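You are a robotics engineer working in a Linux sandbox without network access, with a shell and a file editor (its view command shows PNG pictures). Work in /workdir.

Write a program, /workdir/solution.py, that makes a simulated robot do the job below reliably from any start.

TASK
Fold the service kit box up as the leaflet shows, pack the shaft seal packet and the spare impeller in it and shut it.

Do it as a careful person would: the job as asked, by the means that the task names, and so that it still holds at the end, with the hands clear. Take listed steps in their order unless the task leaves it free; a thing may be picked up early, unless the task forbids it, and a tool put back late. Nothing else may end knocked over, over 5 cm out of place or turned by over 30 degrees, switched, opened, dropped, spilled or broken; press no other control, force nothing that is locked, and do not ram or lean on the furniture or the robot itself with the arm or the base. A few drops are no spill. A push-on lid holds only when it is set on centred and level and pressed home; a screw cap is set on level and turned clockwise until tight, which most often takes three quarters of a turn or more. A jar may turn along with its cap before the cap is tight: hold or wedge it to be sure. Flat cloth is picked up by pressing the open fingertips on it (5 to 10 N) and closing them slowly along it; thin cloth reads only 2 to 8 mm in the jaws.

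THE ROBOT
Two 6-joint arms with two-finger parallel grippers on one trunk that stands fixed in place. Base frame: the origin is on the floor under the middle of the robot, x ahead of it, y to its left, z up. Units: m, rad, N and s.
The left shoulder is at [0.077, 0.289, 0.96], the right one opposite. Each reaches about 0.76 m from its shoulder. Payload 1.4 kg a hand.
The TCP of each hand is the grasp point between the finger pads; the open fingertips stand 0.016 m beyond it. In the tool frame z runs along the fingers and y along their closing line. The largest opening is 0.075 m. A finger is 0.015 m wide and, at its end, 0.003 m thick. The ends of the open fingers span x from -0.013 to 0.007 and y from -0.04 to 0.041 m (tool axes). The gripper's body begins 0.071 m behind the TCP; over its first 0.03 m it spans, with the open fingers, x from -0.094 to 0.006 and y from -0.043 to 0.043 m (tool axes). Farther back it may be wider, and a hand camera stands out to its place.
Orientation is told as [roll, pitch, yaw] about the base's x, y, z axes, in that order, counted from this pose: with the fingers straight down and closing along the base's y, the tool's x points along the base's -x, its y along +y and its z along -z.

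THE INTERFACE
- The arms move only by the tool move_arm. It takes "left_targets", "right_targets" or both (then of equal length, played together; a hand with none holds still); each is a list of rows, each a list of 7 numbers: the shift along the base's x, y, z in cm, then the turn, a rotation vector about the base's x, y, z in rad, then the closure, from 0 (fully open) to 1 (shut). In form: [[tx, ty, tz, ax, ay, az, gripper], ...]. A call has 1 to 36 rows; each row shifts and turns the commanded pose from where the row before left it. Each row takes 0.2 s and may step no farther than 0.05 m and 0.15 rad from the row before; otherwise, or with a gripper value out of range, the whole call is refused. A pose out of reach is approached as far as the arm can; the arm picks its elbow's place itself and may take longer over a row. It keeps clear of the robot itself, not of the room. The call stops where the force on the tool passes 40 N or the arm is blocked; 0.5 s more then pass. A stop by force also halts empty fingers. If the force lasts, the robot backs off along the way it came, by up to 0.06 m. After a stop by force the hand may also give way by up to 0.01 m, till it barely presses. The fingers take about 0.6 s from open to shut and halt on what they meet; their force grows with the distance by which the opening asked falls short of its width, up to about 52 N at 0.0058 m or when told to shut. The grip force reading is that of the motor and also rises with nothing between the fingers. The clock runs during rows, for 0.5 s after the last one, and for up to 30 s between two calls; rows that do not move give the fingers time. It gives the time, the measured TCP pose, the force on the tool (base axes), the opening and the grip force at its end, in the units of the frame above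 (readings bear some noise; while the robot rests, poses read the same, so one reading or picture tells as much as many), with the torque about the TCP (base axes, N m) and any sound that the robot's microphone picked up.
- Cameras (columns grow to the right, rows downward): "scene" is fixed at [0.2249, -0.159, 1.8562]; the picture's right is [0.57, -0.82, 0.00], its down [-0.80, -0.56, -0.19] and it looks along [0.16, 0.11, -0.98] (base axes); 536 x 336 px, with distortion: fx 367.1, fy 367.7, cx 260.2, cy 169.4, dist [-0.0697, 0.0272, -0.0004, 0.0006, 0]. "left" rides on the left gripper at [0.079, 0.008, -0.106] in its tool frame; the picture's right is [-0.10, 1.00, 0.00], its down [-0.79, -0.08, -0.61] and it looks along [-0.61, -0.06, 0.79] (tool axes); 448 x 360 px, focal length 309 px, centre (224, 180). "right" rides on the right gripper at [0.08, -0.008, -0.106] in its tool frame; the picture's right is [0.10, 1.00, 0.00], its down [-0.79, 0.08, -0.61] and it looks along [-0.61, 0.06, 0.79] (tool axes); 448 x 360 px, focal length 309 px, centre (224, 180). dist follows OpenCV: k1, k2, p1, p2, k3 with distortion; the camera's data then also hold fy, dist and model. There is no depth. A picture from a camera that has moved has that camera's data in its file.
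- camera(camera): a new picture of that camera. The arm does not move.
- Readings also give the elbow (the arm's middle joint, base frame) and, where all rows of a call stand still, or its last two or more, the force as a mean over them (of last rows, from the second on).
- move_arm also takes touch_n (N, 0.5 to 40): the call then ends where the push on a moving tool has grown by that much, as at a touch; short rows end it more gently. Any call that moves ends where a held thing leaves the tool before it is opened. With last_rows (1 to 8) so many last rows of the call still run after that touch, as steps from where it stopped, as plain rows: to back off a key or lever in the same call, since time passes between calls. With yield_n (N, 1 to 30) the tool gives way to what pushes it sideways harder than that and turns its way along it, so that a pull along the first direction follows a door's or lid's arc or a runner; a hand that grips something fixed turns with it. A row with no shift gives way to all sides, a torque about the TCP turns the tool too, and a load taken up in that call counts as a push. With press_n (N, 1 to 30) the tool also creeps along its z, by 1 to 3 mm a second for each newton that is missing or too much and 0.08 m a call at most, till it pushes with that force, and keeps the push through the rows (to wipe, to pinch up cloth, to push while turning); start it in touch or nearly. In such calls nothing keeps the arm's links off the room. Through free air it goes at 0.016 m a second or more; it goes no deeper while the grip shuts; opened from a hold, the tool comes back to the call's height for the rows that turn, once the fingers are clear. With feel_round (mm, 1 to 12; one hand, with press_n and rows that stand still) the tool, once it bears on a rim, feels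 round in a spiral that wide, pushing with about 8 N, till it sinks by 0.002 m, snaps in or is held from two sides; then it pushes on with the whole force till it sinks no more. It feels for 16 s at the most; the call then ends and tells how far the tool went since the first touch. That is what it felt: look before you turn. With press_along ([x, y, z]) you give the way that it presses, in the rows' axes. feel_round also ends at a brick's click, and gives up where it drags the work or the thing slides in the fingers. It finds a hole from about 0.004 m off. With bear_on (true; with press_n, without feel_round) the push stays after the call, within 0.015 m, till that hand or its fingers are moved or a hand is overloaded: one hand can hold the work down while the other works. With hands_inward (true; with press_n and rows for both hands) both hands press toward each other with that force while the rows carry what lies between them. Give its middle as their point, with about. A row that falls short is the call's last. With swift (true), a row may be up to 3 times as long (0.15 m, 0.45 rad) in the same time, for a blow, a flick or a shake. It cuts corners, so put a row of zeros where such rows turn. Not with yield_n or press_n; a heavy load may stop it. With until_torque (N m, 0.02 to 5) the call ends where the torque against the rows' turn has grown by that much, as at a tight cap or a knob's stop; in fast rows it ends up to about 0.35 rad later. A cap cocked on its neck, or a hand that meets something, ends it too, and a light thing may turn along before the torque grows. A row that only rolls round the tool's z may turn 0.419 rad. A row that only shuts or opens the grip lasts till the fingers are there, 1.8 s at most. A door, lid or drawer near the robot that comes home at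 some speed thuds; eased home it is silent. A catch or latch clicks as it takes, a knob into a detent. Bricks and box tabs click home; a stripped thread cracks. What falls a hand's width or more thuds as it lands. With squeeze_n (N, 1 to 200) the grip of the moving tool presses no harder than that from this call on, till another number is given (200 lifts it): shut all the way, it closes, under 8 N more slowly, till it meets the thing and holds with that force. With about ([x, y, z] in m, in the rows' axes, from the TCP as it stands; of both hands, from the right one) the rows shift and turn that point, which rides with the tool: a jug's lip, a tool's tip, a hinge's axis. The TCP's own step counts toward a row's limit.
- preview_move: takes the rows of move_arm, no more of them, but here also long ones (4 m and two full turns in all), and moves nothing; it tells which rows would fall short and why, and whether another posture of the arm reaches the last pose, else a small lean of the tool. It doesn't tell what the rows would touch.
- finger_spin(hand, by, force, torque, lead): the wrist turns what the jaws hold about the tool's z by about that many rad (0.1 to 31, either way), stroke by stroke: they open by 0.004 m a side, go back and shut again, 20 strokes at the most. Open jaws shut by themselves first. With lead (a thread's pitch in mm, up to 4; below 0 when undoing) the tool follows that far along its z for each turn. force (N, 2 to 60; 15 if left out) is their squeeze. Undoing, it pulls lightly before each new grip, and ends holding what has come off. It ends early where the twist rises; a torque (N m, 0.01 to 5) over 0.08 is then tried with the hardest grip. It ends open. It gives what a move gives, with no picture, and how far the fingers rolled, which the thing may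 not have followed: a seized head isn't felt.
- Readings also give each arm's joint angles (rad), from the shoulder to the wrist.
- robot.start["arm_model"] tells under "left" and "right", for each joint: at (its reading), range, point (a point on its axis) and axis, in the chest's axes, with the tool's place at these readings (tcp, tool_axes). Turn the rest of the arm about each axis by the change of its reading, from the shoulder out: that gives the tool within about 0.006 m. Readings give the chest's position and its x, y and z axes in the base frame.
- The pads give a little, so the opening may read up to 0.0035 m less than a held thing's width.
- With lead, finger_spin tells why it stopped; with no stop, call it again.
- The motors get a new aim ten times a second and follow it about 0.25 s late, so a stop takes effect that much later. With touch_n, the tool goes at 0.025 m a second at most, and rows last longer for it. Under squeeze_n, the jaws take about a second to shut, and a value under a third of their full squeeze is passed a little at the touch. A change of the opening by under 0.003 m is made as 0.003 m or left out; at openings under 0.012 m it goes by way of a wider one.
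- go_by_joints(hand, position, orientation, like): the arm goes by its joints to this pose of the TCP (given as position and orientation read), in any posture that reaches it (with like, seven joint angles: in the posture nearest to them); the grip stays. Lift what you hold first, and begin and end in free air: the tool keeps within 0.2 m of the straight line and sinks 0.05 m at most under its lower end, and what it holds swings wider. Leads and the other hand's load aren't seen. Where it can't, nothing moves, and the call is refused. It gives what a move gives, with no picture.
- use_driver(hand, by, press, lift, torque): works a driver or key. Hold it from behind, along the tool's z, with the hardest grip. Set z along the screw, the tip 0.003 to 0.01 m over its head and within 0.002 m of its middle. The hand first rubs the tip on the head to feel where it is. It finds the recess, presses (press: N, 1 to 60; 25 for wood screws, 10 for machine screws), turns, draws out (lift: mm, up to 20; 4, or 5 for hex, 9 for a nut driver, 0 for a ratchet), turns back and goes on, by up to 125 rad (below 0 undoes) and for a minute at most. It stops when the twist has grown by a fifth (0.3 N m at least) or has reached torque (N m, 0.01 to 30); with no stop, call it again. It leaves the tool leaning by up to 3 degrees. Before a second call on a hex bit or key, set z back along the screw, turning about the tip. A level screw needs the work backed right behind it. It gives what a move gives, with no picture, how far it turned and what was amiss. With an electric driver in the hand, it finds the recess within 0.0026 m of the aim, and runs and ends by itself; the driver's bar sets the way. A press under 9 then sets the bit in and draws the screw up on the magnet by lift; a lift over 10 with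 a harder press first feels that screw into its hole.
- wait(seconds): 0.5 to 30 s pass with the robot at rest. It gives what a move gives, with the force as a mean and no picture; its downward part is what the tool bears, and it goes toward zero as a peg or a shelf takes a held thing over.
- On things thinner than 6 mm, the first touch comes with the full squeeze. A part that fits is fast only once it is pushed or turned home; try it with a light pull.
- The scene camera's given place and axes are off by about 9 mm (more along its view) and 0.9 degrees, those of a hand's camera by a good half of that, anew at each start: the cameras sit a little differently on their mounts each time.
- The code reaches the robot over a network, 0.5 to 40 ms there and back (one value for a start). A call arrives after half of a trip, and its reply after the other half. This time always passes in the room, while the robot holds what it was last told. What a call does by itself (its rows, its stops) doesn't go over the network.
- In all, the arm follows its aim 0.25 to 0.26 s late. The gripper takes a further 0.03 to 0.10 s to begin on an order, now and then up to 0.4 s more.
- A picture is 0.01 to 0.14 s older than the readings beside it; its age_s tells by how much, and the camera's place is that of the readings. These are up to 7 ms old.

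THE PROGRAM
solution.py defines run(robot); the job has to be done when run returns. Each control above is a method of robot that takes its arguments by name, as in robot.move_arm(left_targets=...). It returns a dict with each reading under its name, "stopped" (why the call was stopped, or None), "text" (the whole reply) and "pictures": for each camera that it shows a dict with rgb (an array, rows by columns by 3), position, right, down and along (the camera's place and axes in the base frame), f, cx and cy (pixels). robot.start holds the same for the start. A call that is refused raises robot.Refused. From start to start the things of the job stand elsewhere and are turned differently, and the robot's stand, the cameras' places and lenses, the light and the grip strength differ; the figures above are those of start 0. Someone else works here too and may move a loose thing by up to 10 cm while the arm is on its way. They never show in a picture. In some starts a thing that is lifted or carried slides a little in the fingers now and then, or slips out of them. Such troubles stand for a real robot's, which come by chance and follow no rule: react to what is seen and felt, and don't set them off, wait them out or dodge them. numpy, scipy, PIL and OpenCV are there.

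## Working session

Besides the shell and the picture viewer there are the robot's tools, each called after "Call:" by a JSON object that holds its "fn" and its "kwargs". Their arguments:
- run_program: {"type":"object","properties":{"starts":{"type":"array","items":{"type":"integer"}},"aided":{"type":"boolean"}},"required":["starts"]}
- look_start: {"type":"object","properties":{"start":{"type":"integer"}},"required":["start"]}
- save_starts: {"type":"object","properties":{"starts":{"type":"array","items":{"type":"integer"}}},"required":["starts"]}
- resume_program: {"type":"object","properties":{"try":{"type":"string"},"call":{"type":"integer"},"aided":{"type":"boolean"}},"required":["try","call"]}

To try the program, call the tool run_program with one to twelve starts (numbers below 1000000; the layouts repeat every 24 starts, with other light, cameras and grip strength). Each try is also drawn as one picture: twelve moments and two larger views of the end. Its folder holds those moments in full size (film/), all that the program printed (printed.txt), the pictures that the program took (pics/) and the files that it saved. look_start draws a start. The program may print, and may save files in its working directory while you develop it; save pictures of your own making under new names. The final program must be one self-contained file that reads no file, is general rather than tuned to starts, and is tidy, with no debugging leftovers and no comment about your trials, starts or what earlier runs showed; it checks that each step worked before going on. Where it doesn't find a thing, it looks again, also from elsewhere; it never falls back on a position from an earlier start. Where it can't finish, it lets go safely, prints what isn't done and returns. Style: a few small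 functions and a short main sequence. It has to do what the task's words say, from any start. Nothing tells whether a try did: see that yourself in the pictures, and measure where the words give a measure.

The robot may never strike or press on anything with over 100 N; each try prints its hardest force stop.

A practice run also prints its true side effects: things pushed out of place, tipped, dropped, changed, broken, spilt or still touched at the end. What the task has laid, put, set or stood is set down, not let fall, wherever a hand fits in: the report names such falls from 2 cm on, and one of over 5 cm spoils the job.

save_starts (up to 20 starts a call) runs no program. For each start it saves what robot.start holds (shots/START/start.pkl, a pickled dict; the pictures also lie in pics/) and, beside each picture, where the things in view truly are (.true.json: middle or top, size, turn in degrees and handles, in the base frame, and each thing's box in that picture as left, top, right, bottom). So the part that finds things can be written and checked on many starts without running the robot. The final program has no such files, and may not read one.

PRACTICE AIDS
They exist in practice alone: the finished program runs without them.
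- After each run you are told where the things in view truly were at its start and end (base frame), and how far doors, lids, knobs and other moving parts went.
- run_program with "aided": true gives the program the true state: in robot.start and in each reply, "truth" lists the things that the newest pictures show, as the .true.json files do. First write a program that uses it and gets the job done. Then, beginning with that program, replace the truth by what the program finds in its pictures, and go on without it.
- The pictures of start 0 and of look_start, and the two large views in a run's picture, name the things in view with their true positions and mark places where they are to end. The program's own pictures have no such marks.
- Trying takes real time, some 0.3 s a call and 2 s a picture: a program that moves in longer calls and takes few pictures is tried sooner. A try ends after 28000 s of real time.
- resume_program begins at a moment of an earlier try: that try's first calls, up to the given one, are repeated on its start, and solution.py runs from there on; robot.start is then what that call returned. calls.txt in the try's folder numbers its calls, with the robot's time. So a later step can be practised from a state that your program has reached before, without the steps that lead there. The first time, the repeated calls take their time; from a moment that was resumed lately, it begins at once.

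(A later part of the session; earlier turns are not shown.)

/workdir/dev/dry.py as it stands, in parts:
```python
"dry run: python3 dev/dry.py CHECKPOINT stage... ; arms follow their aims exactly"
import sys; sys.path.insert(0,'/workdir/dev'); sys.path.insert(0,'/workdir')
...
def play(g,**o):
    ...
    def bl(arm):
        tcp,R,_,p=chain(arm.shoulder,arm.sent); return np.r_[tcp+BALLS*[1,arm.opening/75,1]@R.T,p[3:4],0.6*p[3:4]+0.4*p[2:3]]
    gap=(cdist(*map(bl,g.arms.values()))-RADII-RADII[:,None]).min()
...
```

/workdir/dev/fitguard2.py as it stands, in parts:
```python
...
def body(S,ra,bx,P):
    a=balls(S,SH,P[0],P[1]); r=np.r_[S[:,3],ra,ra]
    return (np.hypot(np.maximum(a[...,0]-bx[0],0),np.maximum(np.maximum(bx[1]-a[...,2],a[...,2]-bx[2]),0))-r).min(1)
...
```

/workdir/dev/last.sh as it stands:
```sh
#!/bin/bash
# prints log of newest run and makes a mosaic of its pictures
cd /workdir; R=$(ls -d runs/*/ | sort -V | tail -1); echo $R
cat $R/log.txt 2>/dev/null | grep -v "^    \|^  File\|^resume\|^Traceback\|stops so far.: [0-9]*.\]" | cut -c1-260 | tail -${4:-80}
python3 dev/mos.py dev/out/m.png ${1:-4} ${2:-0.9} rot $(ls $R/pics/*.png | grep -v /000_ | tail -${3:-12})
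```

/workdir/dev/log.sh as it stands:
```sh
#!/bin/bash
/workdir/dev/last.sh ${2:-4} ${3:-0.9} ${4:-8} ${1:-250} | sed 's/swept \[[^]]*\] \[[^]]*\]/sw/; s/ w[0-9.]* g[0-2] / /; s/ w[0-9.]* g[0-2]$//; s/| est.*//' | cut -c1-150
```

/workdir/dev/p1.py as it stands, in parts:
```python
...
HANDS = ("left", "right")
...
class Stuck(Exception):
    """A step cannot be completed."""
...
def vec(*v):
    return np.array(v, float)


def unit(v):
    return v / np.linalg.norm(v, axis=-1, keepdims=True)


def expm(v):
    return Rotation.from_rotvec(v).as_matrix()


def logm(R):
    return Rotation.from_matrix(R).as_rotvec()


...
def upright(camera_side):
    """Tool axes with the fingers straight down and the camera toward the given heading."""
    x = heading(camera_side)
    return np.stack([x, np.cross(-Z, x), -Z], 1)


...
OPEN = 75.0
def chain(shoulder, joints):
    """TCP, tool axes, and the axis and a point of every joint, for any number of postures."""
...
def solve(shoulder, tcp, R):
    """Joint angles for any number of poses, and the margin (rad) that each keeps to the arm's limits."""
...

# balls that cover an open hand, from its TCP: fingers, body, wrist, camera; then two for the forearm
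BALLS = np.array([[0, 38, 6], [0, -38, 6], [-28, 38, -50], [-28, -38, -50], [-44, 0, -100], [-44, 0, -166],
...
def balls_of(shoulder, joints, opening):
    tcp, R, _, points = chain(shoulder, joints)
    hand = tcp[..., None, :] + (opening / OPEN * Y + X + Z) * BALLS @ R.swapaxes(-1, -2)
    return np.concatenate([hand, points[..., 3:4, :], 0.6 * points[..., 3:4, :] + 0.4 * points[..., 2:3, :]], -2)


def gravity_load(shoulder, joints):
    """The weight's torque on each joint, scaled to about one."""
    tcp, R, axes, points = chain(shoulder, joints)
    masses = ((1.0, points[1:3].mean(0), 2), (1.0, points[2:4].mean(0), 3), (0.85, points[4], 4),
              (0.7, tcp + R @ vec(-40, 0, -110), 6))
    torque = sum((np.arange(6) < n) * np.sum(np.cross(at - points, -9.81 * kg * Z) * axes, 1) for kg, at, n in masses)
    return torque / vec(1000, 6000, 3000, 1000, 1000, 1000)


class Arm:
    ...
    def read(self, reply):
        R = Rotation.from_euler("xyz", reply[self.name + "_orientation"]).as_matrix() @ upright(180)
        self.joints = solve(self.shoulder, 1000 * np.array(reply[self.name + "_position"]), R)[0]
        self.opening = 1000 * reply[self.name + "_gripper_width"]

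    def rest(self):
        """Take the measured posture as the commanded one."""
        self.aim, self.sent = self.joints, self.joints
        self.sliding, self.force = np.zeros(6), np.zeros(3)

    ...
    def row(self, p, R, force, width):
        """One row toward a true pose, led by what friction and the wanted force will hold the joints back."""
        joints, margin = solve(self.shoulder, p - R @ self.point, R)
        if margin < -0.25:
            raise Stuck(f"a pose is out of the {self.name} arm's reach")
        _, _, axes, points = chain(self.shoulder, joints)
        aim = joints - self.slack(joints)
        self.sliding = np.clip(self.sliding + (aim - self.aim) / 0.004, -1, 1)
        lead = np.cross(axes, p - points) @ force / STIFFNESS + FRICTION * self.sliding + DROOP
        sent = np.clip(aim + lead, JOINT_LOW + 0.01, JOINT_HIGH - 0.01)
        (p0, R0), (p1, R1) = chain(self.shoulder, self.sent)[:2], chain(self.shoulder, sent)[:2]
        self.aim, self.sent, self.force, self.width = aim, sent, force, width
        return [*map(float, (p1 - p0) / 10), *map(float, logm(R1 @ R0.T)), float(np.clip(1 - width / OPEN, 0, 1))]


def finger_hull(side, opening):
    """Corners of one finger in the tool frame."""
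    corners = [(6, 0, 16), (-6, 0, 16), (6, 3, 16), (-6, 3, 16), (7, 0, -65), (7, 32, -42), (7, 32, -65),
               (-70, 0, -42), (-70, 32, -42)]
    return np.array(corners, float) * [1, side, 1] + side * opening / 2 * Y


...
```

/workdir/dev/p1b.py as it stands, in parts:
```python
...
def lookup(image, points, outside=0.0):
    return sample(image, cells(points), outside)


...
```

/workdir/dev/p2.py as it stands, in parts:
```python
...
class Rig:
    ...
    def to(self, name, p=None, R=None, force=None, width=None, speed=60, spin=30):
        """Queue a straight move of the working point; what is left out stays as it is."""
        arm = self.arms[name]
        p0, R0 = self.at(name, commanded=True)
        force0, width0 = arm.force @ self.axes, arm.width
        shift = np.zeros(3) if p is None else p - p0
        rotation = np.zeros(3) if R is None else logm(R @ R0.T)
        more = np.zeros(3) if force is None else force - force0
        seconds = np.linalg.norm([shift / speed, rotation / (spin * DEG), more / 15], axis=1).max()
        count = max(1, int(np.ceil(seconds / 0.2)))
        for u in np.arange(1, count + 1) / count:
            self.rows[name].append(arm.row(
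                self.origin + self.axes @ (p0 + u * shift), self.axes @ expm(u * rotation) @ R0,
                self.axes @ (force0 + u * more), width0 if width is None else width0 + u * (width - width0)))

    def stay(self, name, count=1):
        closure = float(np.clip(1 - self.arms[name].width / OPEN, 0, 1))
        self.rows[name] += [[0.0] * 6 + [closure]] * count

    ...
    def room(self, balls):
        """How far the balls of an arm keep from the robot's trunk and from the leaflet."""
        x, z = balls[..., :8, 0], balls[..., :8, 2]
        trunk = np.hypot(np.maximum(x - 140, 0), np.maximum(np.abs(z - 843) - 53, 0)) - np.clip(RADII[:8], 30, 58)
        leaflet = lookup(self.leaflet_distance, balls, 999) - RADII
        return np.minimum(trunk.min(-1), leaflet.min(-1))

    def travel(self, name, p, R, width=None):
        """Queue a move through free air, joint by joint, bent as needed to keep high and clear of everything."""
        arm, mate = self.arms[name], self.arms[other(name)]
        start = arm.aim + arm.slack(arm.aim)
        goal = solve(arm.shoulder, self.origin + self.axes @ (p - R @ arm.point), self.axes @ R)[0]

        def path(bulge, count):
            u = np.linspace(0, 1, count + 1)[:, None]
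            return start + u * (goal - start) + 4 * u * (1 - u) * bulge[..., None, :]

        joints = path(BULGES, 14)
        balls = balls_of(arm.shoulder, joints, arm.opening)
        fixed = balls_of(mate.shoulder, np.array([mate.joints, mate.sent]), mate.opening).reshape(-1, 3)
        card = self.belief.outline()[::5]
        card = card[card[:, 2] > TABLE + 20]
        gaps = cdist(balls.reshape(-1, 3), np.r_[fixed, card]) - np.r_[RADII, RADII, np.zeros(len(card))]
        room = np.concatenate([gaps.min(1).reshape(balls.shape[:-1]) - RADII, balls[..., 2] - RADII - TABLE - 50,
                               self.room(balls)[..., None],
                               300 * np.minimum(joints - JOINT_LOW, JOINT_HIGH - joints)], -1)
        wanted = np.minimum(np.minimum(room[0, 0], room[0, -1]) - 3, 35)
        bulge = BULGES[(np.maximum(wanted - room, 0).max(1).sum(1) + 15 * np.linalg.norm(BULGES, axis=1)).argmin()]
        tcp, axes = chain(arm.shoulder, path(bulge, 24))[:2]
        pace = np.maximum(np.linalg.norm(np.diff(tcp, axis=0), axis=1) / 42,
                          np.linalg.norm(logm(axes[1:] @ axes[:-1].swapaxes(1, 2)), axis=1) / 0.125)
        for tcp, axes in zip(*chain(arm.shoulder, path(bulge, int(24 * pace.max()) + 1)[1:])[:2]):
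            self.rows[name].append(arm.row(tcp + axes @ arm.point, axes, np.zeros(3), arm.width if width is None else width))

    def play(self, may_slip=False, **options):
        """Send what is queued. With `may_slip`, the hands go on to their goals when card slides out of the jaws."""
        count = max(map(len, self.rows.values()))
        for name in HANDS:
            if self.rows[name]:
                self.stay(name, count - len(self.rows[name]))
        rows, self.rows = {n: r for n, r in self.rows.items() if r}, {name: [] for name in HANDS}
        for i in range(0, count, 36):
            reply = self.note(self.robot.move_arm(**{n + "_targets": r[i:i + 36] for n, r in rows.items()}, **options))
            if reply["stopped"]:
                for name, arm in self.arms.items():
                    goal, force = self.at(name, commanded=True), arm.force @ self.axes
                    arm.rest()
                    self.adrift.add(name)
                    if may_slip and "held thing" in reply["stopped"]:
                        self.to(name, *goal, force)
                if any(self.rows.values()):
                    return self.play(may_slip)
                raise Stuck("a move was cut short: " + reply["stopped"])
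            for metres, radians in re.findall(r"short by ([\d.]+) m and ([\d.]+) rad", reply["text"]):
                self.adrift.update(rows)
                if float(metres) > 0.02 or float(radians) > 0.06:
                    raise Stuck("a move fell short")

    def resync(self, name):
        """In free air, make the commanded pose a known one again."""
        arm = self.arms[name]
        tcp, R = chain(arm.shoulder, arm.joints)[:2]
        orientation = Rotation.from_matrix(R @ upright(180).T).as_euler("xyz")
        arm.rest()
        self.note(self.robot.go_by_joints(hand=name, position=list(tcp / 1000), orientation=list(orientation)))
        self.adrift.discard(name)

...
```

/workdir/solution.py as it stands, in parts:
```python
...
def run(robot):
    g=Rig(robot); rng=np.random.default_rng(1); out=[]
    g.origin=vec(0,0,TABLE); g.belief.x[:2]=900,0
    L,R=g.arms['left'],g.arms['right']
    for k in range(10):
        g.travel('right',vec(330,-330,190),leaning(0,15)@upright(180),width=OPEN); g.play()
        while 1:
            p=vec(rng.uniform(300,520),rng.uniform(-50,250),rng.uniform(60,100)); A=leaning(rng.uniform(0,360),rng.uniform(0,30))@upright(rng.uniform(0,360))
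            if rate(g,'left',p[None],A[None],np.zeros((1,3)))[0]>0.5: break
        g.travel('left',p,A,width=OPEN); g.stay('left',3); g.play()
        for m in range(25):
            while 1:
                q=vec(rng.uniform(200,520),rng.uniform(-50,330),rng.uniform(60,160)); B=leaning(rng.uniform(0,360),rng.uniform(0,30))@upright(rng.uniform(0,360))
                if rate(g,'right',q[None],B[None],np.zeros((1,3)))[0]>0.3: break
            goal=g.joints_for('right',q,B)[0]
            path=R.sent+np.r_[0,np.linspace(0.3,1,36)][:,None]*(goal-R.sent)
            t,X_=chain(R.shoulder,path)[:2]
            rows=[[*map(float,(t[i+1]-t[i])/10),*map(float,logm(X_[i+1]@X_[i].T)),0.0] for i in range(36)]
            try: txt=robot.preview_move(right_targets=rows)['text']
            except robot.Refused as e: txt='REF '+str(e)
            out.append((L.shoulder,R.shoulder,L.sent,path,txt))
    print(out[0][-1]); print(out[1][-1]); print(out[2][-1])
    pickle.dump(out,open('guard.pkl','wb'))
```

```bash
cd /workdir; cut -c1-600 runs/098*/printed.txt | head -20
```

```text
Traceback (most recent call last):
  File "solution.py", line 13, in run
    g.travel('left',p,A,width=OPEN); g.stay('left',3); g.play()
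                                                       ~~~~~~^^
  File "/workdir/dev/p2.py", line 104, in play
    reply = self.note(self.robot.move_arm(**{n + "_targets": r[i:i + 36] for n, r in rows.items()}, **options))
                      ~~~~~~~~~~~~~~~~~~~^^^^^^^^^^^^^^^^^^^^^^^^^^^^^^^^^^^^^^^^^^^^^^^^^^^^^^^^^^^^^^^^^^^^^
Refused: row 1 steps farther than a row can; nothing moved
```

```bash
cd /workdir; python3 - <<'E'
p=open('dev/p1.py').read()
old=p[p.index("        self.aim, self.sent, self.force, self.width = aim, sent, force, width\n"):p.index("def finger_hull")]
new='''        self.aim, self.sent, self.force, self.width = aim, sent, force, width
        step = np.r_[(p1 - p0) / 10, logm(R1 @ R0.T)]
        count = int(max(np.linalg.norm(step[:3]) / 4.9, np.linalg.norm(step[3:]) / 0.148)) + 1
        return [[*map(float, step / count), float(np.clip(1 - width / OPEN, 0, 1))]] * count


'''
p=p.replace(old,new).replace('"""One row toward a true pose','"""Rows toward a true pose')
open('dev/p1.py','w').write(p)
p=open('dev/p2.py').read()
p=p.replace('''            self.rows[name].append(arm.row(
                self.origin + self.axes @ (p0 + u * shift), self.axes @ expm(u * rotation) @ R0,
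                self.axes @ (force0 + u * more), width0 if width is None else width0 + u * (width - width0)))''','''            self.rows[name] += arm.row(
                self.origin + self.axes @ (p0 + u * shift), self.axes @ expm(u * rotation) @ R0,
                self.axes @ (force0 + u * more), width0 if width is None else width0 + u * (width - width0))''')
p=p.replace("self.rows[name].append(arm.row(tcp + axes @ arm.point, axes, np.zeros(3), arm.width if width is None else width))","self.rows[name] += arm.row(tcp + axes @ arm.point, axes, np.zeros(3), arm.width if width is None else width)")
open('dev/p2.py','w').write(p)
E
sed -i "s/^    print(out\[0\].*//" solution.py; sed -i "s/^            out.append(\(.*\))$/            out.append(\1); pickle.dump(out,open('guard.pkl','wb'))/" solution.py
```

```text
(no output)
```

Call:
{"fn": "run_program", "kwargs": {"starts": [21], "aided": true}}

```text
start 21: the program ran to its end; ended at 53 s after 270 calls; force stops 0; side effects: none; picture: runs/099_start21/film.png
truly, at the start (base frame, m): service kit box middle [0.501, 0.055, 0.741], turned 19.0 degrees; shaft seal packet middle [0.767, -0.179, 0.749], turned -83.0 degrees; service kit box inside top [0.5, 0.056, 0.743], turned 19.0 degrees; spare impeller middle [0.632, -0.221, 0.748], turned -42.0 degrees; service kit box lid flap middle [0.407, 0.334, 0.741], turned to 0.0 degrees (shut 90.0, open 0.0); service kit box left front ear middle [0.426, -0.079, 0.741], turned to -0.0 degrees (shut 90.0, open 0.0); service kit box lid middle [0.436, 0.245, 0.741], turned to 0.0 degrees (shut 90.0, open 0.0); service kit box left side middle [0.393, 0.018, 0.741], turned to -0.0 degrees (shut 90.0, open 0.0); service kit box left lid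 wing middle [0.339, 0.216, 0.741], turned to 0.0 degrees (shut 90.0, open 0.0); service kit box right lid wing middle [0.532, 0.281, 0.741], turned to 0.0 degrees (shut 90.0, open 0.0); service kit box inner wall middle [0.552, -0.1, 0.741], turned to -0.0 degrees (shut 90.0, open 0.0); service kit box wall top middle [0.543, -0.072, 0.741], turned to -0.0 degrees (shut 90.0, open 0.0); service kit box front wall middle [0.534, -0.043, 0.741], turned to -0.0 degrees (shut 90.0, open 0.0); service kit box left back ear middle [0.361, 0.116, 0.741], turned to 0.0 degrees (shut 90.0, open 0.0); service kit box back wall middle [0.468, 0.152, 0.741], turned to -0.0 degrees (shut 90.0, open 0.0); service kit box right back ear middle [0.575, 0.188, 0.741], turned to 0.0 degrees (shut 90.0, open 0.0)
truly, at the end (base frame, m): service kit box middle [0.501, 0.055, 0.741], turned 19.0 degrees; shaft seal packet middle [0.767, -0.179, 0.749], turned -83.0 degrees; service kit box inside top [0.5, 0.056, 0.743], turned 19.0 degrees; spare impeller middle [0.632, -0.221, 0.748], turned -42.0 degrees; service kit box left back ear middle [0.361, 0.116, 0.741], turned to 0.0 degrees (shut 90.0, open 0.0); service kit box left lid wing middle [0.339, 0.216, 0.741], turned to 0.0 degrees (shut 90.0, open 0.0); service kit box back wall middle [0.468, 0.152, 0.741], turned to -0.0 degrees (shut 90.0, open 0.0); service kit box left side middle [0.393, 0.018, 0.741], turned to -0.0 degrees (shut 90.0, open 0.0); service kit box lid middle [0.436, 0.245, 0.741], turned to 0.0 degrees (shut 90.0, open 0.0); service kit box lid flap middle [0.407, 0.334, 0.741], turned to 0.0 degrees (shut 90.0, open 0.0); service kit box right back ear middle [0.575, 0.188, 0.741], turned to 0.0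 degrees (shut 90.0, open 0.0); service kit box right lid wing middle [0.532, 0.281, 0.741], turned to 0.0 degrees (shut 90.0, open 0.0); service kit box left front ear middle [0.426, -0.079, 0.741], turned to -0.0 degrees (shut 90.0, open 0.0); service kit box right side middle [0.608, 0.091, 0.741], turned to -0.0 degrees (shut 90.0, open 0.0); service kit box front wall middle [0.534, -0.043, 0.741], turned to -0.0 degrees (shut 90.0, open 0.0); service kit box wall top middle [0.543, -0.072, 0.741], turned to -0.0 degrees (shut 90.0, open 0.0)
truly, parts that move: service kit box lid flap turns from 90 (shut) to 0 (open) degrees: 0 at the start, 0 to 0 on the way, 0 at the end; service kit box left front ear turns from 90 (shut) to 0 (open) degrees: -0 at the start, -0 to -0 on the way, -0 at the end; service kit box lid turns from 90 (shut) to 0 (open) degrees: 0 at the start, 0 to 0 on the way, 0 at the end; service kit box left side turns from 90 (shut) to 0 (open) degrees: -0 at the start, -0 to -0 on the way, -0 at the end; service kit box left lid wing turns from 90 (shut) to 0 (open) degrees: 0 at the start, 0 to 0 on the way, 0 at the end; service kit box right lid wing turns from 90 (shut) to 0 (open) degrees: 0 at the start, 0 to 0 on the way, 0 at the end; service kit box inner wall turns from 90 (shut) to 0 (open) degrees: -0 at the start, -0 to -0 on the way, -0 at the end; service kit box wall top turns from 90 (shut) to 0 (open) degrees: -0 at the start, -0 to -0 on the way, -0 at the end
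```

```bash
cd /workdir; python3 -c "
import pickle
o=pickle.load(open('runs/099_start21/guard.pkl','rb')); print(len(o))
for x in o[:6]: print(x[-1][:420]); print()"
```

```text
250
every row is in reach

every row is in reach

every row is in reach

every row is in reach

every row is in reach

every row is in reach
```

```bash
cd /workdir; cat > /tmp/a.py <<'E'
import sys; sys.path.insert(0,'/workdir/dev')
from p5 import *
import pickle,collections
np.set_printoptions(precision=1,suppress=True,linewidth=200)
o=pickle.load(open('runs/099_start21/guard.pkl','rb'))
print(collections.Counter(re.sub(r'[\d.]+','#',x[-1])[:150] for x in o).most_common(12))
E
python3 /tmp/a.py
```

```text
[('every row is in reach', 151), ('right hand would fall short: row #, #, #, #, #, #, #, #, #, #, #, #, #, #, #, #, #, #, #, #, #, #, #, # (row #: the arm would meet the other arm; shor', 9), ('right hand would fall short: row #, #, #, #, #, #, #, #, #, #, #, #, #, #, #, #, #, #, #, #, #, #, #, #, #, #, #, # (row #: the arm would meet the oth', 8), ('right hand would fall short: row #, #, #, #, #, #, #, #, #, #, #, #, #, #, #, #, #, #, #, #, #, #, #, #, #, #, # (row #: the arm would meet the other ', 7), ('right hand would fall short: row #, #, #, #, #, #, #, #, #, #, #, #, #, #, #, #, #, #, #, #, #, #, #, #, # (row #: the arm would meet the other arm; s', 7), ('right hand would fall short: row #, #, #, #, #, #, #, #, #, #, #, #, #, #, #, #, #, #, #, #, # (row #: the arm would meet the other arm; short by # m ', 6), ('right hand would fall short: row #, #, #, #, #, #, #, #, #, #, #, #, #, #, #, #, #, #, #, #, #, #, #, #, #, #, #, #, #, # (row #: the arm would meet t', 5), ('right hand would fall short: row #, # (row #: the arm would meet the other arm; short by # m and # rad; no clear posture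 reaches the last pose from he', 5), ('right hand would fall short: row #, #, #, #, #, #, #, #, #, #, #, #, #, #, #, #, #, #, #, #, #, #, # (row #: the arm would meet the other arm; short b', 4), ('right hand would fall short: row #, #, #, #, #, #, #, #, #, #, #, #, #, #, #, #, #, #, #, #, #, #, #, #, #, # (row #: the arm would meet the other arm', 4), ('right hand would fall short: row #, #, #, #, # (row #: the arm would meet the other arm; short by # m and # rad; no clear posture reaches the last pos', 4), ('right hand would fall short: row #, #, #, # (row #: the arm would meet the other arm; short by # m and # rad; no clear posture reaches the last pose f', 3)]
```

```bash
cd /workdir; cat > dev/fitguard.py <<'E'
import sys; sys.path.insert(0,'/workdir/dev')
from p5 import *
import pickle,collections
from scipy.optimize import least_squares
np.set_printoptions(precision=0,suppress=True,linewidth=200)
o=pickle.load(open('runs/099_start21/guard.pkl','rb'))
def balls(sh,j,P):
    tcp,R,ax,p=chain(sh,j); hand=tcp[...,None,:]+BALLS@R.swapaxes(-1,-2)
    fore=unit(p[...,3,:]-p[...,2,:]); up=np.cross(fore,ax[...,2,:])*1
    a=[p[...,3,:], 0.6*p[...,3,:]+0.4*p[...,2,:]+P[0]*up, 0.3*p[...,3,:]+0.7*p[...,2,:]+P[1]*up, p[...,2,:]+P[2]*up, 0.6*p[...,2,:]+0.4*p[...,1,:], 0.2*p[...,2,:]+0.8*p[...,1,:]]
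    return np.concatenate([hand,np.stack(a,-2)],-2)
edge=[];free=[]
for ls,rs,lj,path,t in o:
    m=re.search(r'fall short: row (\d+).*would meet the other',t)
    if m and int(m[1])>1: k=int(m[1]); edge.append((lj,(path[k]+path[k-1])/2))
    elif 'every' in t: free+=[(lj,q) for q in path[4::4]]
E_=np.array(edge);F=np.array(free)
def gaps(D,P):
    r=P[3:]; A=balls(ls,D[:,0],P);B=balls(rs,D[:,1],P)
    d=np.linalg.norm(A[:,:,None]-B[:,None],axis=-1)-r[:,None]-r
    return d.reshape(len(D),-1)
P0=np.r_[0,0,0,RADII[:8],68,55,55,70,55,55.]
def res(P): return np.r_[gaps(E_,P).min(1)-5,np.minimum(gaps(F,P).min(1)-5,0),(P-P0)*np.r_[[0.1]*3,[1]*8,[0.2]*6]]
for P in (P0,least_squares(res,P0).x):
    g=gaps(E_,P); print(P,len(g)); print(np.percentile(g.min(1),[0,5,25,50,75,95,100]),np.sort(gaps(F,P).min(1))[:8])
    print(collections.Counter(tuple(sorted(divmod(int(i),14))) for i in g.argmin(1)).most_common(14))
E
python3 dev/fitguard.py
```

```text
[ 0.  0.  0. 10. 10. 42. 42. 62. 70. 30. 28. 68. 55. 55. 70. 55. 55.] 99
[-57. -33. -17.  -5.   8.  25.  44.] [-63. -63. -50. -45. -45. -45. -38. -37.]
[((2, 5), 42), ((5, 8), 15), ((4, 5), 13), ((4, 8), 5), ((4, 6), 3), ((3, 6), 3), ((2, 4), 3), ((8, 9), 2), ((5, 5), 2), ((5, 6), 2), ((2, 6), 2), ((6, 8), 1), ((2, 3), 1), ((5, 10), 1)]
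[ 28. 102.  27.  10.  -0.  39.  26.  33.  65.   3.  -3.  69.  43.  95.  55.  55.  55.] 99
[-30. -23.  -6.   4.  17.  33.  48.] [-13. -11. -10.  -7.  -7.  -5.   0.   1.]
[((2, 5), 41), ((5, 8), 35), ((8, 10), 9), ((5, 5), 3), ((8, 8), 3), ((6, 8), 2), ((5, 6), 2), ((2, 3), 1), ((3, 5), 1), ((1, 2), 1), ((2, 7), 1)]
```

```bash
cd /workdir; cat > /tmp/a.py <<'E'
import sys; sys.path.insert(0,'/workdir/dev')
from p5 import *
import pickle,collections
np.set_printoptions(precision=0,suppress=True,linewidth=200)
for x in pickle.load(open('runs/097_start21/pics.pkl','rb'))[:2]:
    r=x['r']; print(x['n'],{k:v for k,v in r.items() if 'joint' in k or 'pos' in k or 'elbow' in k})
B=[]
for n,sy in (('left',300),('right',-300)):
    R = Rotation.from_euler("xyz", r[n + "_orientation"]).as_matrix() @ upright(180); sh=vec(60,sy,960)
    j=solve(sh,1000*np.array(r[n+'_position']),R)[0]; B.append(balls_of(sh,j,75)); print(chain(sh,j)[3]); print(B[-1])
print(cdist(*B)-RADII-RADII[:,None])
E
python3 /tmp/a.py
```

```text
406 {'left_position': [0.4, 0.1829, 0.8599], 'left_joint angles': [0.527, 0.808, 0.0, 1.304, 1.332, 1.824, -0.73], 'left_elbow': [0.2421, 0.194, 1.142], 'right_position': [0.3034, -0.323, 0.9442], 'right_joint angles': [-0.112, -0.192, 0.0, 2.131, 0.922, 1.522, -0.082], 'right_elbow': [0.0301, -0.2972, 1.219]}
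411 {'left_position': [0.3981, 0.1839, 0.7742], 'left_joint angles': [0.527, 0.949, 0.0, 1.412, 1.082, 1.822, -0.726], 'left_elbow': [0.2631, 0.1821, 1.1138], 'right_position': [0.2249, -0.0731, 0.951], 'right_joint angles': [1.093, 0.264, 0.0, 1.679, 1.276, 1.868, 0.164], 'right_elbow': [0.1009, -0.2212, 1.215]}
[[  60.  300.  960.]
 [  77.  290.  960.]
 [ 263.  182. 1114.]
 [ 448.   74.  982.]
 [ 430.   85.  911.]
 [ 430.   85.  911.]]
[[ 434.  197.  768.]
 [ 361.  175.  769.]
 [ 448.  152.  809.]
 [ 375.  130.  811.]
 [ 421.  109.  850.]
 [ 429.   85.  911.]
 [ 392.  216.  917.]
 [ 405.  167.  885.]
 [ 448.   74.  982.]
 [ 374.  117. 1035.]]
[[  60. -300.  960.]
 [  69. -282.  960.]
 [ 101. -221. 1215.]
 [ 216.    1. 1182.]
 [ 213.   -4. 1108.]
 [ 213.   -4. 1108.]]
[[ 197.  -53.  934.]
 [ 256.  -96.  957.]
 [ 201.  -19.  986.]
 [ 260.  -62. 1009.]
 [ 228.  -18. 1045.]
 [ 213.   -4. 1108.]
 [ 147. -117. 1068.]
 [ 185.  -71. 1057.]
 [ 216.    1. 1182.]
 [ 170.  -88. 1195.]]
[[362. 371. 334. 342. 334. 372. 480. 428. 429. 512.]
 [306. 326. 281. 300. 290. 331. 430. 379. 393. 471.]
 [295. 294. 265. 264. 260. 299. 407. 354. 354. 436.]
 [232. 242. 205. 216. 210. 252. 351. 300. 314. 391.]
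 [217. 212. 185. 180. 178. 218. 325. 272. 275. 353.]
 [191. 175. 150. 133. 131. 166. 281. 226. 217. 297.]
 [293. 303. 239. 249. 221. 242. 380. 322. 286. 383.]
 [269. 272. 224. 228. 211. 242. 367. 311. 293. 382.]
 [208. 180. 155. 124. 117. 140. 269. 214. 179. 263.]
 [201. 191. 129. 117.  82.  89. 243. 185. 123. 221.]]
```

```bash
cd /workdir; python3 - <<'E'
p=open('solution.py').read()
p=p.replace("range(10):","range(45):").replace("range(25):","range(30):").replace("rng.uniform(300,520),rng.uniform(-50,250),rng.uniform(60,100)","rng.uniform(280,520),rng.uniform(-120,220),rng.uniform(60,120)")
p=p.replace("rng.uniform(200,520),rng.uniform(-50,330),rng.uniform(60,160)","rng.uniform(170,520),rng.uniform(0,330),rng.uniform(20,180)").replace("default_rng(1)","default_rng(2)")
p=p.replace("; pickle.dump(out,open('guard.pkl','wb'))\n","\n        pickle.dump(out,open('guard.pkl','wb'))\n",1).replace("g.stay('left',3); g.play()","g.stay('left',3); g.play(); assert not g.adrift")
p=p.replace("vec(330,-330,190)","vec(300,-420,190)")
open('solution.py','w').write(p)
E
cp solution.py dev/sol_guard.py
```

```text
(no output)
```

Call:
{"fn": "run_program", "kwargs": {"starts": [21], "aided": true}}

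```text
start 21: the program ran to its end; ended at 248 s after 1440 calls; force stops 0; side effects: none; picture: runs/100_start21/film.png
truly, at the start (base frame, m): service kit box middle [0.501, 0.055, 0.741], turned 19.0 degrees; shaft seal packet middle [0.767, -0.179, 0.749], turned -83.0 degrees; service kit box inside top [0.5, 0.056, 0.743], turned 19.0 degrees; spare impeller middle [0.632, -0.221, 0.748], turned -42.0 degrees; service kit box lid flap middle [0.407, 0.334, 0.741], turned to 0.0 degrees (shut 90.0, open 0.0); service kit box left front ear middle [0.426, -0.079, 0.741], turned to -0.0 degrees (shut 90.0, open 0.0); service kit box lid middle [0.436, 0.245, 0.741], turned to 0.0 degrees (shut 90.0, open 0.0); service kit box left side middle [0.393, 0.018, 0.741], turned to -0.0 degrees (shut 90.0, open 0.0); service kit box left lid wing middle [0.339, 0.216, 0.741], turned to 0.0 degrees (shut 90.0, open 0.0); service kit box right lid wing middle [0.532, 0.281, 0.741], turned to 0.0 degrees (shut 90.0, open 0.0); service kit box inner wall middle [0.552, -0.1, 0.741], turned to -0.0 degrees (shut 90.0, open 0.0); service kit box wall top middle [0.543, -0.072, 0.741], turned to -0.0 degrees (shut 90.0, open 0.0); service kit box front wall middle [0.534, -0.043, 0.741], turned to -0.0 degrees (shut 90.0, open 0.0); service kit box left back ear middle [0.361, 0.116, 0.741], turned to 0.0 degrees (shut 90.0, open 0.0); service kit box back wall middle [0.468, 0.152, 0.741], turned to -0.0 degrees (shut 90.0, open 0.0); service kit box right back ear middle [0.575, 0.188, 0.741], turned to 0.0 degrees (shut 90.0, open 0.0)
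truly, at the end (base frame, m): service kit box middle [0.501, 0.055, 0.741], turned 19.0 degrees; shaft seal packet middle [0.767, -0.179, 0.749], turned -83.0 degrees; spare impeller middle [0.632, -0.221, 0.748], turned -42.0 degrees; service kit box back wall middle [0.468, 0.152, 0.741], turned to -0.0 degrees (shut 90.0, open 0.0); service kit box right side middle [0.608, 0.091, 0.741], turned to -0.0 degrees (shut 90.0, open 0.0); service kit box right back ear middle [0.575, 0.188, 0.741], turned to 0.0 degrees (shut 90.0, open 0.0); service kit box left side middle [0.393, 0.018, 0.741], turned to -0.0 degrees (shut 90.0, open 0.0); service kit box left back ear middle [0.361, 0.116, 0.741], turned to 0.0 degrees (shut 90.0, open 0.0); service kit box lid middle [0.436, 0.245, 0.741], turned to 0.0 degrees (shut 90.0, open 0.0); service kit box front wall middle [0.534, -0.043, 0.741], turned to -0.0 degrees (shut 90.0, open 0.0); service kit box right lid wing middle [0.532, 0.281, 0.741], turned to 0.0 degrees (shut 90.0, open 0.0); service kit box right front ear middle [0.64, -0.007, 0.741], turned to -0.0 degrees (shut 90.0, open 0.0); service kit box wall top middle [0.543, -0.072, 0.741], turned to -0.0 degrees (shut 90.0, open 0.0); service kit box left lid wing middle [0.339, 0.216, 0.741], turned to 0.0 degrees (shut 90.0, open 0.0); service kit box left front ear middle [0.426, -0.079, 0.741], turned to -0.0 degrees (shut 90.0, open 0.0); service kit box inner wall middle [0.552, -0.1, 0.741], turned to -0.0 degrees (shut 90.0, open 0.0)
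truly, parts that move: service kit box lid flap turns from 90 (shut) to 0 (open) degrees: 0 at the start, 0 to 0 on the way, 0 at the end; service kit box left front ear turns from 90 (shut) to 0 (open) degrees: -0 at the start, -0 to -0 on the way, -0 at the end; service kit box lid turns from 90 (shut) to 0 (open) degrees: 0 at the start, 0 to 0 on the way, 0 at the end; service kit box left side turns from 90 (shut) to 0 (open) degrees: -0 at the start, -0 to -0 on the way, -0 at the end; service kit box left lid wing turns from 90 (shut) to 0 (open) degrees: 0 at the start, 0 to 0 on the way, 0 at the end; service kit box right lid wing turns from 90 (shut) to 0 (open) degrees: 0 at the start, 0 to 0 on the way, 0 at the end; service kit box inner wall turns from 90 (shut) to 0 (open) degrees: -0 at the start, -0 to -0 on the way, -0 at the end; service kit box wall top turns from 90 (shut) to 0 (open) degrees: -0 at the start, -0 to -0 on the way, -0 at the end
```

```bash
cd /workdir; cat > dev/fitguard.py <<'E'
import sys; sys.path.insert(0,'/workdir/dev')
from p5 import *
import pickle,collections
from scipy.optimize import least_squares
np.set_printoptions(precision=0,suppress=True,linewidth=200)
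o=pickle.load(open('runs/099_start21/guard.pkl','rb'))+pickle.load(open('runs/100_start21/guard.pkl','rb'))
def frames(sh,j):
    R=np.broadcast_to(np.eye(3),(len(j),3,3)); p=sh; Rs=[];ps=[]
    for k in range(6):
        p=p+R@LINKS[k]; R=R@expm(JOINT_AXES[k]*j[:,k:k+1]); Rs.append(R); ps.append(p+0*R[:,0])
    ps[5]=ps[5]+R@WRIST_TO_TCP
    return np.stack(Rs,1),np.stack(ps,1)
edge=[];free=[];body=[];st=[]
for ls,rs,lj,path,t in o:
    m=re.search(r'fall short: row (\d+).*?\(row \d+: ([^;]*);',t)
    if m and int(m[1])>1:
        k=int(m[1])
        if 'other arm' in m[2]: edge.append((lj,(path[k]+path[k-1])/2))
        elif 'body' in m[2]: body.append((path[k]+path[k-1])/2)
    elif 'every' in t: free+=[(lj,q) for q in path[16::5]]
E_=np.array(edge);F=np.array(free); print(len(E_),len(F),len(body))
FE=[frames(ls,E_[:,0]),frames(rs,E_[:,1])];FF=[frames(ls,F[:,0]),frames(rs,F[:,1])]
# link, x,y,z,r ; mirrored if y
M=[(5,0,38,6,10),(5,-28,38,-50,42),(5,-44,0,-100,62),(5,-44,0,-166,70),(5,85,0,-120,30),(5,25,0,-110,28),(3,0,0,0,68),(2,-50,0,160,55),(2,-50,0,70,60),(2,-20,0,0,70),(1,0,0,140,55)]
if len(sys.argv)>1: M+=eval(sys.argv[1])
M=np.array(M,float); link=M[:,0].astype(int); mir=M[:,2]!=0
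def gaps(FR,P):
    P=P.reshape(-1,4); P=np.r_[P*np.where(mir[:,None],1,[1,0,1,1]),P[mir]*[1,-1,1,1]]; L=np.r_[link,link[mir]]
    A,B=[p[:,L]+np.einsum('nkij,kj->nki',R[:,L],P[:,:3]) for R,p in FR]
    return (np.linalg.norm(A[:,:,None]-B[:,None],axis=-1)-P[:,3:]-P[:,3]).reshape(len(A),-1)
P0=M[:,1:].ravel()
keep=gaps(FF,P0).min(1)<70; FF=[(R[keep],p[keep]) for R,p in FF]
def res(P): return np.r_[gaps(FE,P).min(1),np.minimum(gaps(FF,P).min(1),0),(P-P0)*0.5]
n=len(M)+mir.sum()
for P in (P0,least_squares(res,P0,loss='soft_l1',f_scale=6,max_nfev=60).x):
    g=gaps(FE,P); print(np.c_[link,P.reshape(-1,4)]); print(np.percentile(g.min(1),[0,1,5,25,50,75,95,99,100]),np.sort(gaps(FF,P).min(1))[:8])
    print(collections.Counter(tuple(sorted(divmod(int(i),n))) for i in g.argmin(1)).most_common(14))
    print([(tuple(divmod(int(g[i].argmin()),n)),int(g[i].min())) for i in np.argsort(-g.min(1))[:12]])
E
time python3 dev/fitguard.py
```

```text
1226 1860 1
[[   5.    0.   38.    6.   10.]
 [   5.  -28.   38.  -50.   42.]
 [   5.  -44.    0. -100.   62.]
 [   5.  -44.    0. -166.   70.]
 [   5.   85.    0. -120.   30.]
 [   5.   25.    0. -110.   28.]
 [   3.    0.    0.    0.   68.]
 [   2.  -50.    0.  160.   55.]
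 [   2.  -50.    0.   70.   60.]
 [   2.  -20.    0.    0.   70.]
 [   1.    0.    0.  140.   55.]]
[-78. -66. -52. -29. -12.   3.  23.  38.  46.] [-67. -63. -63. -62. -62. -60. -58. -55.]
[((np.int64(1), np.int64(3)), 207), ((np.int64(2), np.int64(3)), 139), ((np.int64(3), np.int64(6)), 138), ((np.int64(1), np.int64(2)), 131), ((np.int64(3), np.int64(4)), 108), ((np.int64(3), np.int64(3)), 85), ((np.int64(1), np.int64(12)), 70), ((np.int64(2), np.int64(4)), 42), ((np.int64(2), np.int64(2)), 38), ((np.int64(2), np.int64(6)), 29), ((np.int64(1), np.int64(4)), 29), ((np.int64(2), np.int64(12)), 25), ((np.int64(1), np.int64(1)), 19), ((np.int64(4), np.int64(6)), 17)]
[((np.int64(3), np.int64(1)), 45), ((np.int64(3), np.int64(2)), 45), ((np.int64(2), np.int64(1)), 44), ((np.int64(3), np.int64(1)), 43), ((np.int64(6), np.int64(3)), 43), ((np.int64(6), np.int64(3)), 42), ((np.int64(1), np.int64(1)), 41), ((np.int64(8), np.int64(3)), 40), ((np.int64(6), np.int64(3)), 40), ((np.int64(3), np.int64(1)), 39), ((np.int64(3), np.int64(1)), 38), ((np.int64(3), np.int64(1)), 38)]
[[   5.   59.  104.   -3.  -16.]
 [   5.  -64.  124.   12.  -13.]
 [   5.  -49.    0. -106.   53.]
 [   5.  -50.   -0. -107.   53.]
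 [   5.  129.   -0.  -49.    1.]
 [   5.   15.    0. -139.   16.]
 [   3.  -72.   -0.   41.   36.]
 [   2.  -84.    0.  229.   51.]
 [   2. -115.   -0.   71.   51.]
 [   2.  -97.   -0.   -0.   89.]
 [   1.   -1.    0.  137.   47.]]
[-43. -23. -15.  -6.   0.   6.  19.  29.  38.] [-31. -23. -20. -17. -14. -12. -12. -12.]
[((np.int64(3), np.int64(6)), 340), ((np.int64(6), np.int64(7)), 197), ((np.int64(6), np.int64(6)), 176), ((np.int64(1), np.int64(3)), 108), ((np.int64(3), np.int64(3)), 102), ((np.int64(0), np.int64(3)), 67), ((np.int64(3), np.int64(4)), 66), ((np.int64(5), np.int64(6)), 45), ((np.int64(3), np.int64(5)), 29), ((np.int64(7), np.int64(9)), 23), ((np.int64(6), np.int64(9)), 18), ((np.int64(3), np.int64(7)), 8), ((np.int64(3), np.int64(12)), 8), ((np.int64(6), np.int64(8)), 7)]
[((np.int64(5), np.int64(6)), 38), ((np.int64(6), np.int64(3)), 36), ((np.int64(6), np.int64(3)), 35), ((np.int64(6), np.int64(3)), 35), ((np.int64(9), np.int64(7)), 34), ((np.int64(3), np.int64(3)), 34), ((np.int64(6), np.int64(4)), 31), ((np.int64(6), np.int64(3)), 31), ((np.int64(3), np.int64(1)), 29), ((np.int64(3), np.int64(4)), 29), ((np.int64(3), np.int64(4)), 29), ((np.int64(6), np.int64(3)), 29)]
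real	0m29.600s
user	0m25.819s
sys	0m8.049s
```

```bash
cd /workdir; python3 - <<'E'
p=open('dev/fitguard.py').read()
p=p.replace("def res(P): return np.r_[gaps(FE,P).min(1),np.minimum(gaps(FF,P).min(1),0),(P-P0)*0.5]","W=np.where(np.arange(len(M))[:,None]<2,[20,20,20,20],[1.0,1,1,1]).ravel()\ndef res(P):\n    e=gaps(FE,P).min(1); return np.r_[np.where(e>0,2.5*e,e),np.minimum(gaps(FF,P).min(1),0),(P-P0)*W]")
p=p.replace("loss='soft_l1',f_scale=6,","").replace("(3,0,0,0,68),(2,-50,0,160,55),(2,-50,0,70,60),(2,-20,0,0,70)","(3,-50,0,25,55),(2,-75,0,215,55),(2,-95,0,100,60),(2,-80,0,0,85)")
p=p.replace("    print(collections.Counter(","    print(str(collections.Counter(").replace(".most_common(14))",".most_common(14)).replace('np.int64',''))").replace("    print([(tuple(divmod","    0 and print([(tuple(divmod")
open('dev/fitguard.py','w').write(p)
E
python3 dev/fitguard.py | tail -13;  python3 dev/fitguard.py "[(4,0,30,-40,35),(5,0,35,-100,30)]" | tail -15
```

```text
[[   5.   -0.   37.    6.    9.]
 [   5.  -31.   34.  -51.   33.]
 [   5.  -54.   -0.  -78.   53.]
 [   5.  -37.   -0. -139.   26.]
 [   5.   91.   -0. -124.    4.]
 [   5.   26.   -0. -120.    3.]
 [   3.  -70.   -0.   66.   42.]
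 [   2.  -58.   -0.  241.   52.]
 [   2.  -48.    0.  132.   35.]
 [   2.  -78.   -0.   -5.   98.]
 [   1.   -2.   -0.  139.   47.]]
[-62. -44. -31. -15.  -9.  -1.  10.  17.  23.] [-48. -43. -36. -32. -30. -28. -28. -25.]
[(((2), (6)), 313), (((6), (7)), 166), (((6), (6)), 160), (((1), (6)), 147), (((1), (2)), 76), (((4), (6)), 50), (((2), (2)), 41), (((5), (6)), 30), (((2), (12)), 28), (((2), (4)), 20), (((3), (6)), 19), (((0), (12)), 18), (((0), (2)), 16), (((1), (12)), 16)]
[[   5.    0.   38.    6.    9.]
 [   5.  -31.   34.  -51.   33.]
 [   5.  -56.   -0.  -85.   52.]
 [   5.  -39.   -0. -144.   27.]
 [   5.   90.   -0. -129.    5.]
 [   5.   23.    0. -127.    5.]
 [   3.  -73.    0.   59.   41.]
 [   2.  -70.    0.  236.   48.]
 [   2.  -56.   -0.  135.   35.]
 [   2.  -86.    0.   -5.   97.]
 [   1.   -2.    0.  139.   46.]
 [   4.  -20.   62.  -48.   -4.]
 [   5.    2.   67.  -95.  -10.]]
[-57. -43. -29. -15.  -8.  -0.  10.  17.  24.] [-47. -42. -39. -28. -27. -26. -25. -24.]
[(((2), (6)), 301), (((6), (6)), 154), (((1), (6)), 113), (((6), (7)), 106), (((1), (2)), 82), (((4), (6)), 48), (((2), (2)), 37), (((5), (6)), 30), (((2), (15)), 29), (((6), (12)), 29), (((3), (6)), 26), (((2), (4)), 24), (((2), (14)), 21), (((1), (14)), 21)]
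```

```bash
cd /workdir; python3 - <<'E'
p=open('dev/p1.py').read()
old=p[p.index("# balls that cover an open hand"):p.index("def gravity_load(")]
new='''# balls that cover an open hand, from its TCP: fingers, body, camera; the last five radii are for wrist and arm
BALLS = np.array([[0, 38, 6], [0, -38, 6], [-31, 35, -51], [-31, -35, -51], [-52, 0, -82], [-40, 0, -142],
                  [88, 0, -122], [25, 0, -118]], float)
RADII = vec(10, 10, 37, 37, 55, 38, 22, 18, 44, 54, 48, 98, 48)


def other(name):
    return HANDS[name == "left"]


def balls_of(shoulder, joints, opening):
    tcp, R, axes, points = chain(shoulder, joints)
    hand = tcp[..., None, :] + (opening / OPEN * Y + X + Z) * BALLS @ R.swapaxes(-1, -2)
    root, elbow, knuckle, wrist = (points[..., k, :] for k in range(1, 5))
    arm = [0.16 * knuckle + 0.84 * wrist - 70 * axes[..., 4, :], knuckle, 0.43 * elbow + 0.57 * knuckle,
           elbow + 0.31 * np.cross(knuckle - elbow, axes[..., 2, :]), (root + elbow) / 2]
    return np.concatenate([hand, np.stack(arm, -2)], -2)


'''
p=p.replace(old,new); open('dev/p1.py','w').write(p)
p=open('dev/p2.py').read()
p=p.replace("np.clip(RADII[:8], 30, 58)","np.clip(RADII[:8] + 5, 30, 58)").replace("leaflet = lookup(self.leaflet_distance, balls, 999) - RADII\n","leaflet = lookup(self.leaflet_distance, balls[..., :10, :], 999) - RADII[:10]\n")
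open('dev/p2.py','w').write(p)
p=open('dev/dry.py').read()
p=p.replace("tcp,R,_,p=chain(arm.shoulder,arm.sent); return np.r_[tcp+BALLS*[1,arm.opening/75,1]@R.T,p[3:4],0.6*p[3:4]+0.4*p[2:3]]","return balls_of(arm.shoulder,arm.sent,arm.opening)")
open('dev/dry.py','w').write(p)
E
cat > /tmp/a.py <<'E'
import sys; sys.path.insert(0,'/workdir/dev')
src=open('/workdir/dev/fitguard.py').read(); exec(src[:src.index('FE=[')])
for D in (E_,F):
    A,B=balls_of(ls,D[:,0],75),balls_of(rs,D[:,1],75); d=(np.linalg.norm(A[:,:,None]-B[:,None],axis=-1)-RADII-RADII[:,None]).min((1,2))
    print(np.percentile(d,[0,1,5,25,50,75,95,99,100]))
E
python3 /tmp/a.py; cp dev/sol_lid.py solution.py; cat dev/scan.py; python3 dev/dry.py 095_start21_wing1 wing2 back shut | uniq -c | head -30
```

```text
1226 1860 1
[-68. -53. -38. -23. -16.  -8.   6.  14.  22.]
[-59. -34. -10.  35.  87. 145. 219. 257. 282.]
"python3 dev/scan.py OP angles x,y,yaw ... : plan scores"
import sys,os; sys.path.insert(0,'/workdir/dev'); sys.path.insert(0,'/workdir')
import solution as S, p3, pickle
from solution import *
class Done(Exception): pass
real=share_out
def team(*a):
    r=real(*a); raise Done('%5.2f %s %s'%(r[0],r[1][0],np.array(r[4][:3]).round(1)))
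p3.share_out=team
g=pickle.load(open('/workdir/dev/ck/'+os.environ.get('CK','030_start21_calib')+'.pkl','rb'))[0]
for kv in sys.argv[2].split(','):
    if '=' in kv: k,v=kv.split('='); g.belief.expect(k.replace('_',' '),float(v),1)
for p in sys.argv[3:]:
    x,y,yaw=map(float,p.split(',')); g.belief.x[:2]=x,y; g.belief.x[3]=yaw; g.use_box_frame(); o=[]
    for op in sys.argv[1].split(','):
        try: getattr(S,op)(g)
        except Done as e: o.append(str(e))
    print(p,*o,sep=' | ',flush=True)
      1 right [ 0.6  0.3 31.5] (-18, 180, -18, -28) hold [ 82.  236.6  18.5] [-0.  -1.7 -9.8] [-0.  -9.8  1.7]
      1 look 1
      1   GAP 3
      1 == wing2 0.6
      1 left [  0.6   0.1 152.1] (35, 180, -12) hold [-86.5  -9.6  26.5] [ 0.   6.4 -7.7] [-0.  -7.7 -6.4]
      1 look 1
      1 left 0.91 (0, 180, 0, -27)
      1 == back 0.7
      1 left 0.9 (0, 180, 0, -27)
      1 right 0.99 (0, 0, 0, -30)
      2 look 1
      1 == shut 0.6
```

```bash
cd /workdir; python3 - <<'E'
p=open('dev/p2.py').read()
old=p[p.index("            for metres, radians in"):p.index("    def resync")]
new='''            for row, metres in re.findall(r"row (\\d+):[^)]*short by ([\\d.]+) m", reply["text"]):
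                self.adrift.update(rows)
                if float(metres) > 0.02 or any(np.any(np.array(r)[i + int(row):, :6]) for r in rows.values()):
                    for name in rows:
                        self.arms[name].rest()
                    raise Stuck("a move fell short")

'''
p=p.replace(old,new); open('dev/p2.py','w').write(p)
E
```

```text
(no output)
```

Call:
{"fn": "resume_program", "kwargs": {"try": "095_start21", "call": 404, "aided": true}}

```text
start 21: the program ran to its end; ended at 867 s after 8 calls; force stops 0; side effects: kit box right dust is still touched; picture: runs/101_start21/film.png
truly, at the start (base frame, m): service kit box middle [0.501, 0.055, 0.741], turned 19.0 degrees; shaft seal packet middle [0.767, -0.179, 0.749], turned -83.0 degrees; service kit box inside top [0.5, 0.056, 0.743], turned 19.0 degrees; spare impeller middle [0.632, -0.221, 0.748], turned -42.0 degrees; service kit box lid flap middle [0.407, 0.334, 0.741], turned to 0.0 degrees (shut 90.0, open 0.0); service kit box left front ear middle [0.426, -0.079, 0.741], turned to -0.0 degrees (shut 90.0, open 0.0); service kit box lid middle [0.436, 0.245, 0.741], turned to 0.0 degrees (shut 90.0, open 0.0); service kit box left side middle [0.393, 0.018, 0.741], turned to -0.0 degrees (shut 90.0, open 0.0); service kit box left lid wing middle [0.339, 0.216, 0.741], turned to 0.0 degrees (shut 90.0, open 0.0); service kit box right lid wing middle [0.532, 0.281, 0.741], turned to 0.0 degrees (shut 90.0, open 0.0); service kit box inner wall middle [0.552, -0.1, 0.741], turned to -0.0 degrees (shut 90.0, open 0.0); service kit box wall top middle [0.543, -0.072, 0.741], turned to -0.0 degrees (shut 90.0, open 0.0); service kit box front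 wall middle [0.534, -0.043, 0.741], turned to -0.0 degrees (shut 90.0, open 0.0); service kit box left back ear middle [0.361, 0.116, 0.741], turned to 0.0 degrees (shut 90.0, open 0.0); service kit box back wall middle [0.468, 0.152, 0.741], turned to -0.0 degrees (shut 90.0, open 0.0); service kit box right back ear middle [0.575, 0.188, 0.741], turned to 0.0 degrees (shut 90.0, open 0.0)
truly, at the end (base frame, m): service kit box middle [0.392, -0.03, 0.742], turned 21.0 degrees; shaft seal packet middle [0.414, -0.017, 0.752], turned -160.0 degrees; service kit box inside top [0.391, -0.029, 0.743], turned 21.0 degrees; spare impeller middle [0.348, -0.042, 0.751], turned -27.0 degrees; service kit box right lid wing middle [0.396, 0.19, 0.762], turned to 90.1 degrees (shut 90.0, open 0.0); service kit box left lid wing middle [0.223, 0.125, 0.742], turned to 0.0 degrees (shut 90.0, open 0.0); service kit box lid flap middle [0.291, 0.236, 0.76], turned to 56.0 degrees (shut 90.0, open 0.0); service kit box lid middle [0.32, 0.158, 0.741], turned to -0.1 degrees (shut 90.0, open 0.0); service kit box left back ear middle [0.311, 0.018, 0.769], turned to 88.7 degrees (shut 90.0, open 0.0); service kit box back wall middle [0.355, 0.066, 0.742], turned to -0.0 degrees (shut 90.0, open 0.0); service kit box right back ear middle [0.419, 0.06, 0.769], turned to 86.5 degrees (shut 90.0, open 0.0); service kit box left side middle [0.31, -0.061, 0.768], turned to 88.9 degrees (shut 90.0, open 0.0); service kit box right side middle [0.473, 0.001, 0.768], turned to 88.9 degrees (shut 90.0, open 0.0); service kit box wall top middle [0.418, -0.099, 0.795], turned to 85.0 degrees (shut 90.0, open 0.0); service kit box inner wall middle [0.416, -0.095, 0.769], turned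 to 94.2 degrees (shut 90.0, open 0.0); service kit box front wall middle [0.419, -0.102, 0.768], turned to 89.5 degrees (shut 90.0, open 0.0)
truly, parts that move: service kit box lid flap turns from 90 (shut) to 0 (open) degrees: 0 at the start, 0 to 56 on the way, 56 at the end; service kit box left front ear turns from 90 (shut) to 0 (open) degrees: -0 at the start, -0 to 89.6 on the way, 89.6 at the end; service kit box lid turns from 90 (shut) to 0 (open) degrees: 0 at the start, -0.1 to 0 on the way, -0.1 at the end; service kit box left side turns from 90 (shut) to 0 (open) degrees: -0 at the start, -0 to 88.9 on the way, 88.9 at the end; service kit box left lid wing turns from 90 (shut) to 0 (open) degrees: 0 at the start, 0 to 0 on the way, 0 at the end; service kit box right lid wing turns from 90 (shut) to 0 (open) degrees: 0 at the start, 0 to 96 on the way, 90.1 at the end; service kit box inner wall turns from 90 (shut) to 0 (open) degrees: -0 at the start, -0 to 94.2 on the way, 94.2 at the end; service kit box wall top turns from 90 (shut) to 0 (open) degrees: -0 at the start, -0 to 85 on the way, 85 at the end
```

```bash
cd /workdir; dev/log.sh 60
```

```text
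runs/101_start21/
right [ 0.6  0.3 31.5] (-18, 180, -18, -28) hold [ 82.  236.6  18.5] [-0.  -1.7 -9.8] [-0.  -9.8  1.7]
408 nipped l:81,235,16 P-0,1,2 w2.3 g29 box[392 -30 741] 21 t0 fl=56 fe-=90 s-=89 w+=90 in=94 tp=85 fr=90 be-=89 be+=86 s+=89 fe+=90
409 hold 0.61 l:81,237,15 P-1,1,-8 w2.3 g29
look 0.68
   ! 412 ["right hand out of reach, approached as far as the arm can: row 2 (row 2: the arm would meet the robot's body; short by 0.016 m and 0.0 rad)
p1.Stuck: a move fell short

412 failed l:79,235,15 P0,-0,-0 w2.3 g29 r:-130,197,68 P0,0,-1 box[392 -30 742] 21 t0 fl=56 fe-=90 s-=89 w+=90 in=94 tp=85 fr=90 be-=89 be+=86 s+=89 f
```

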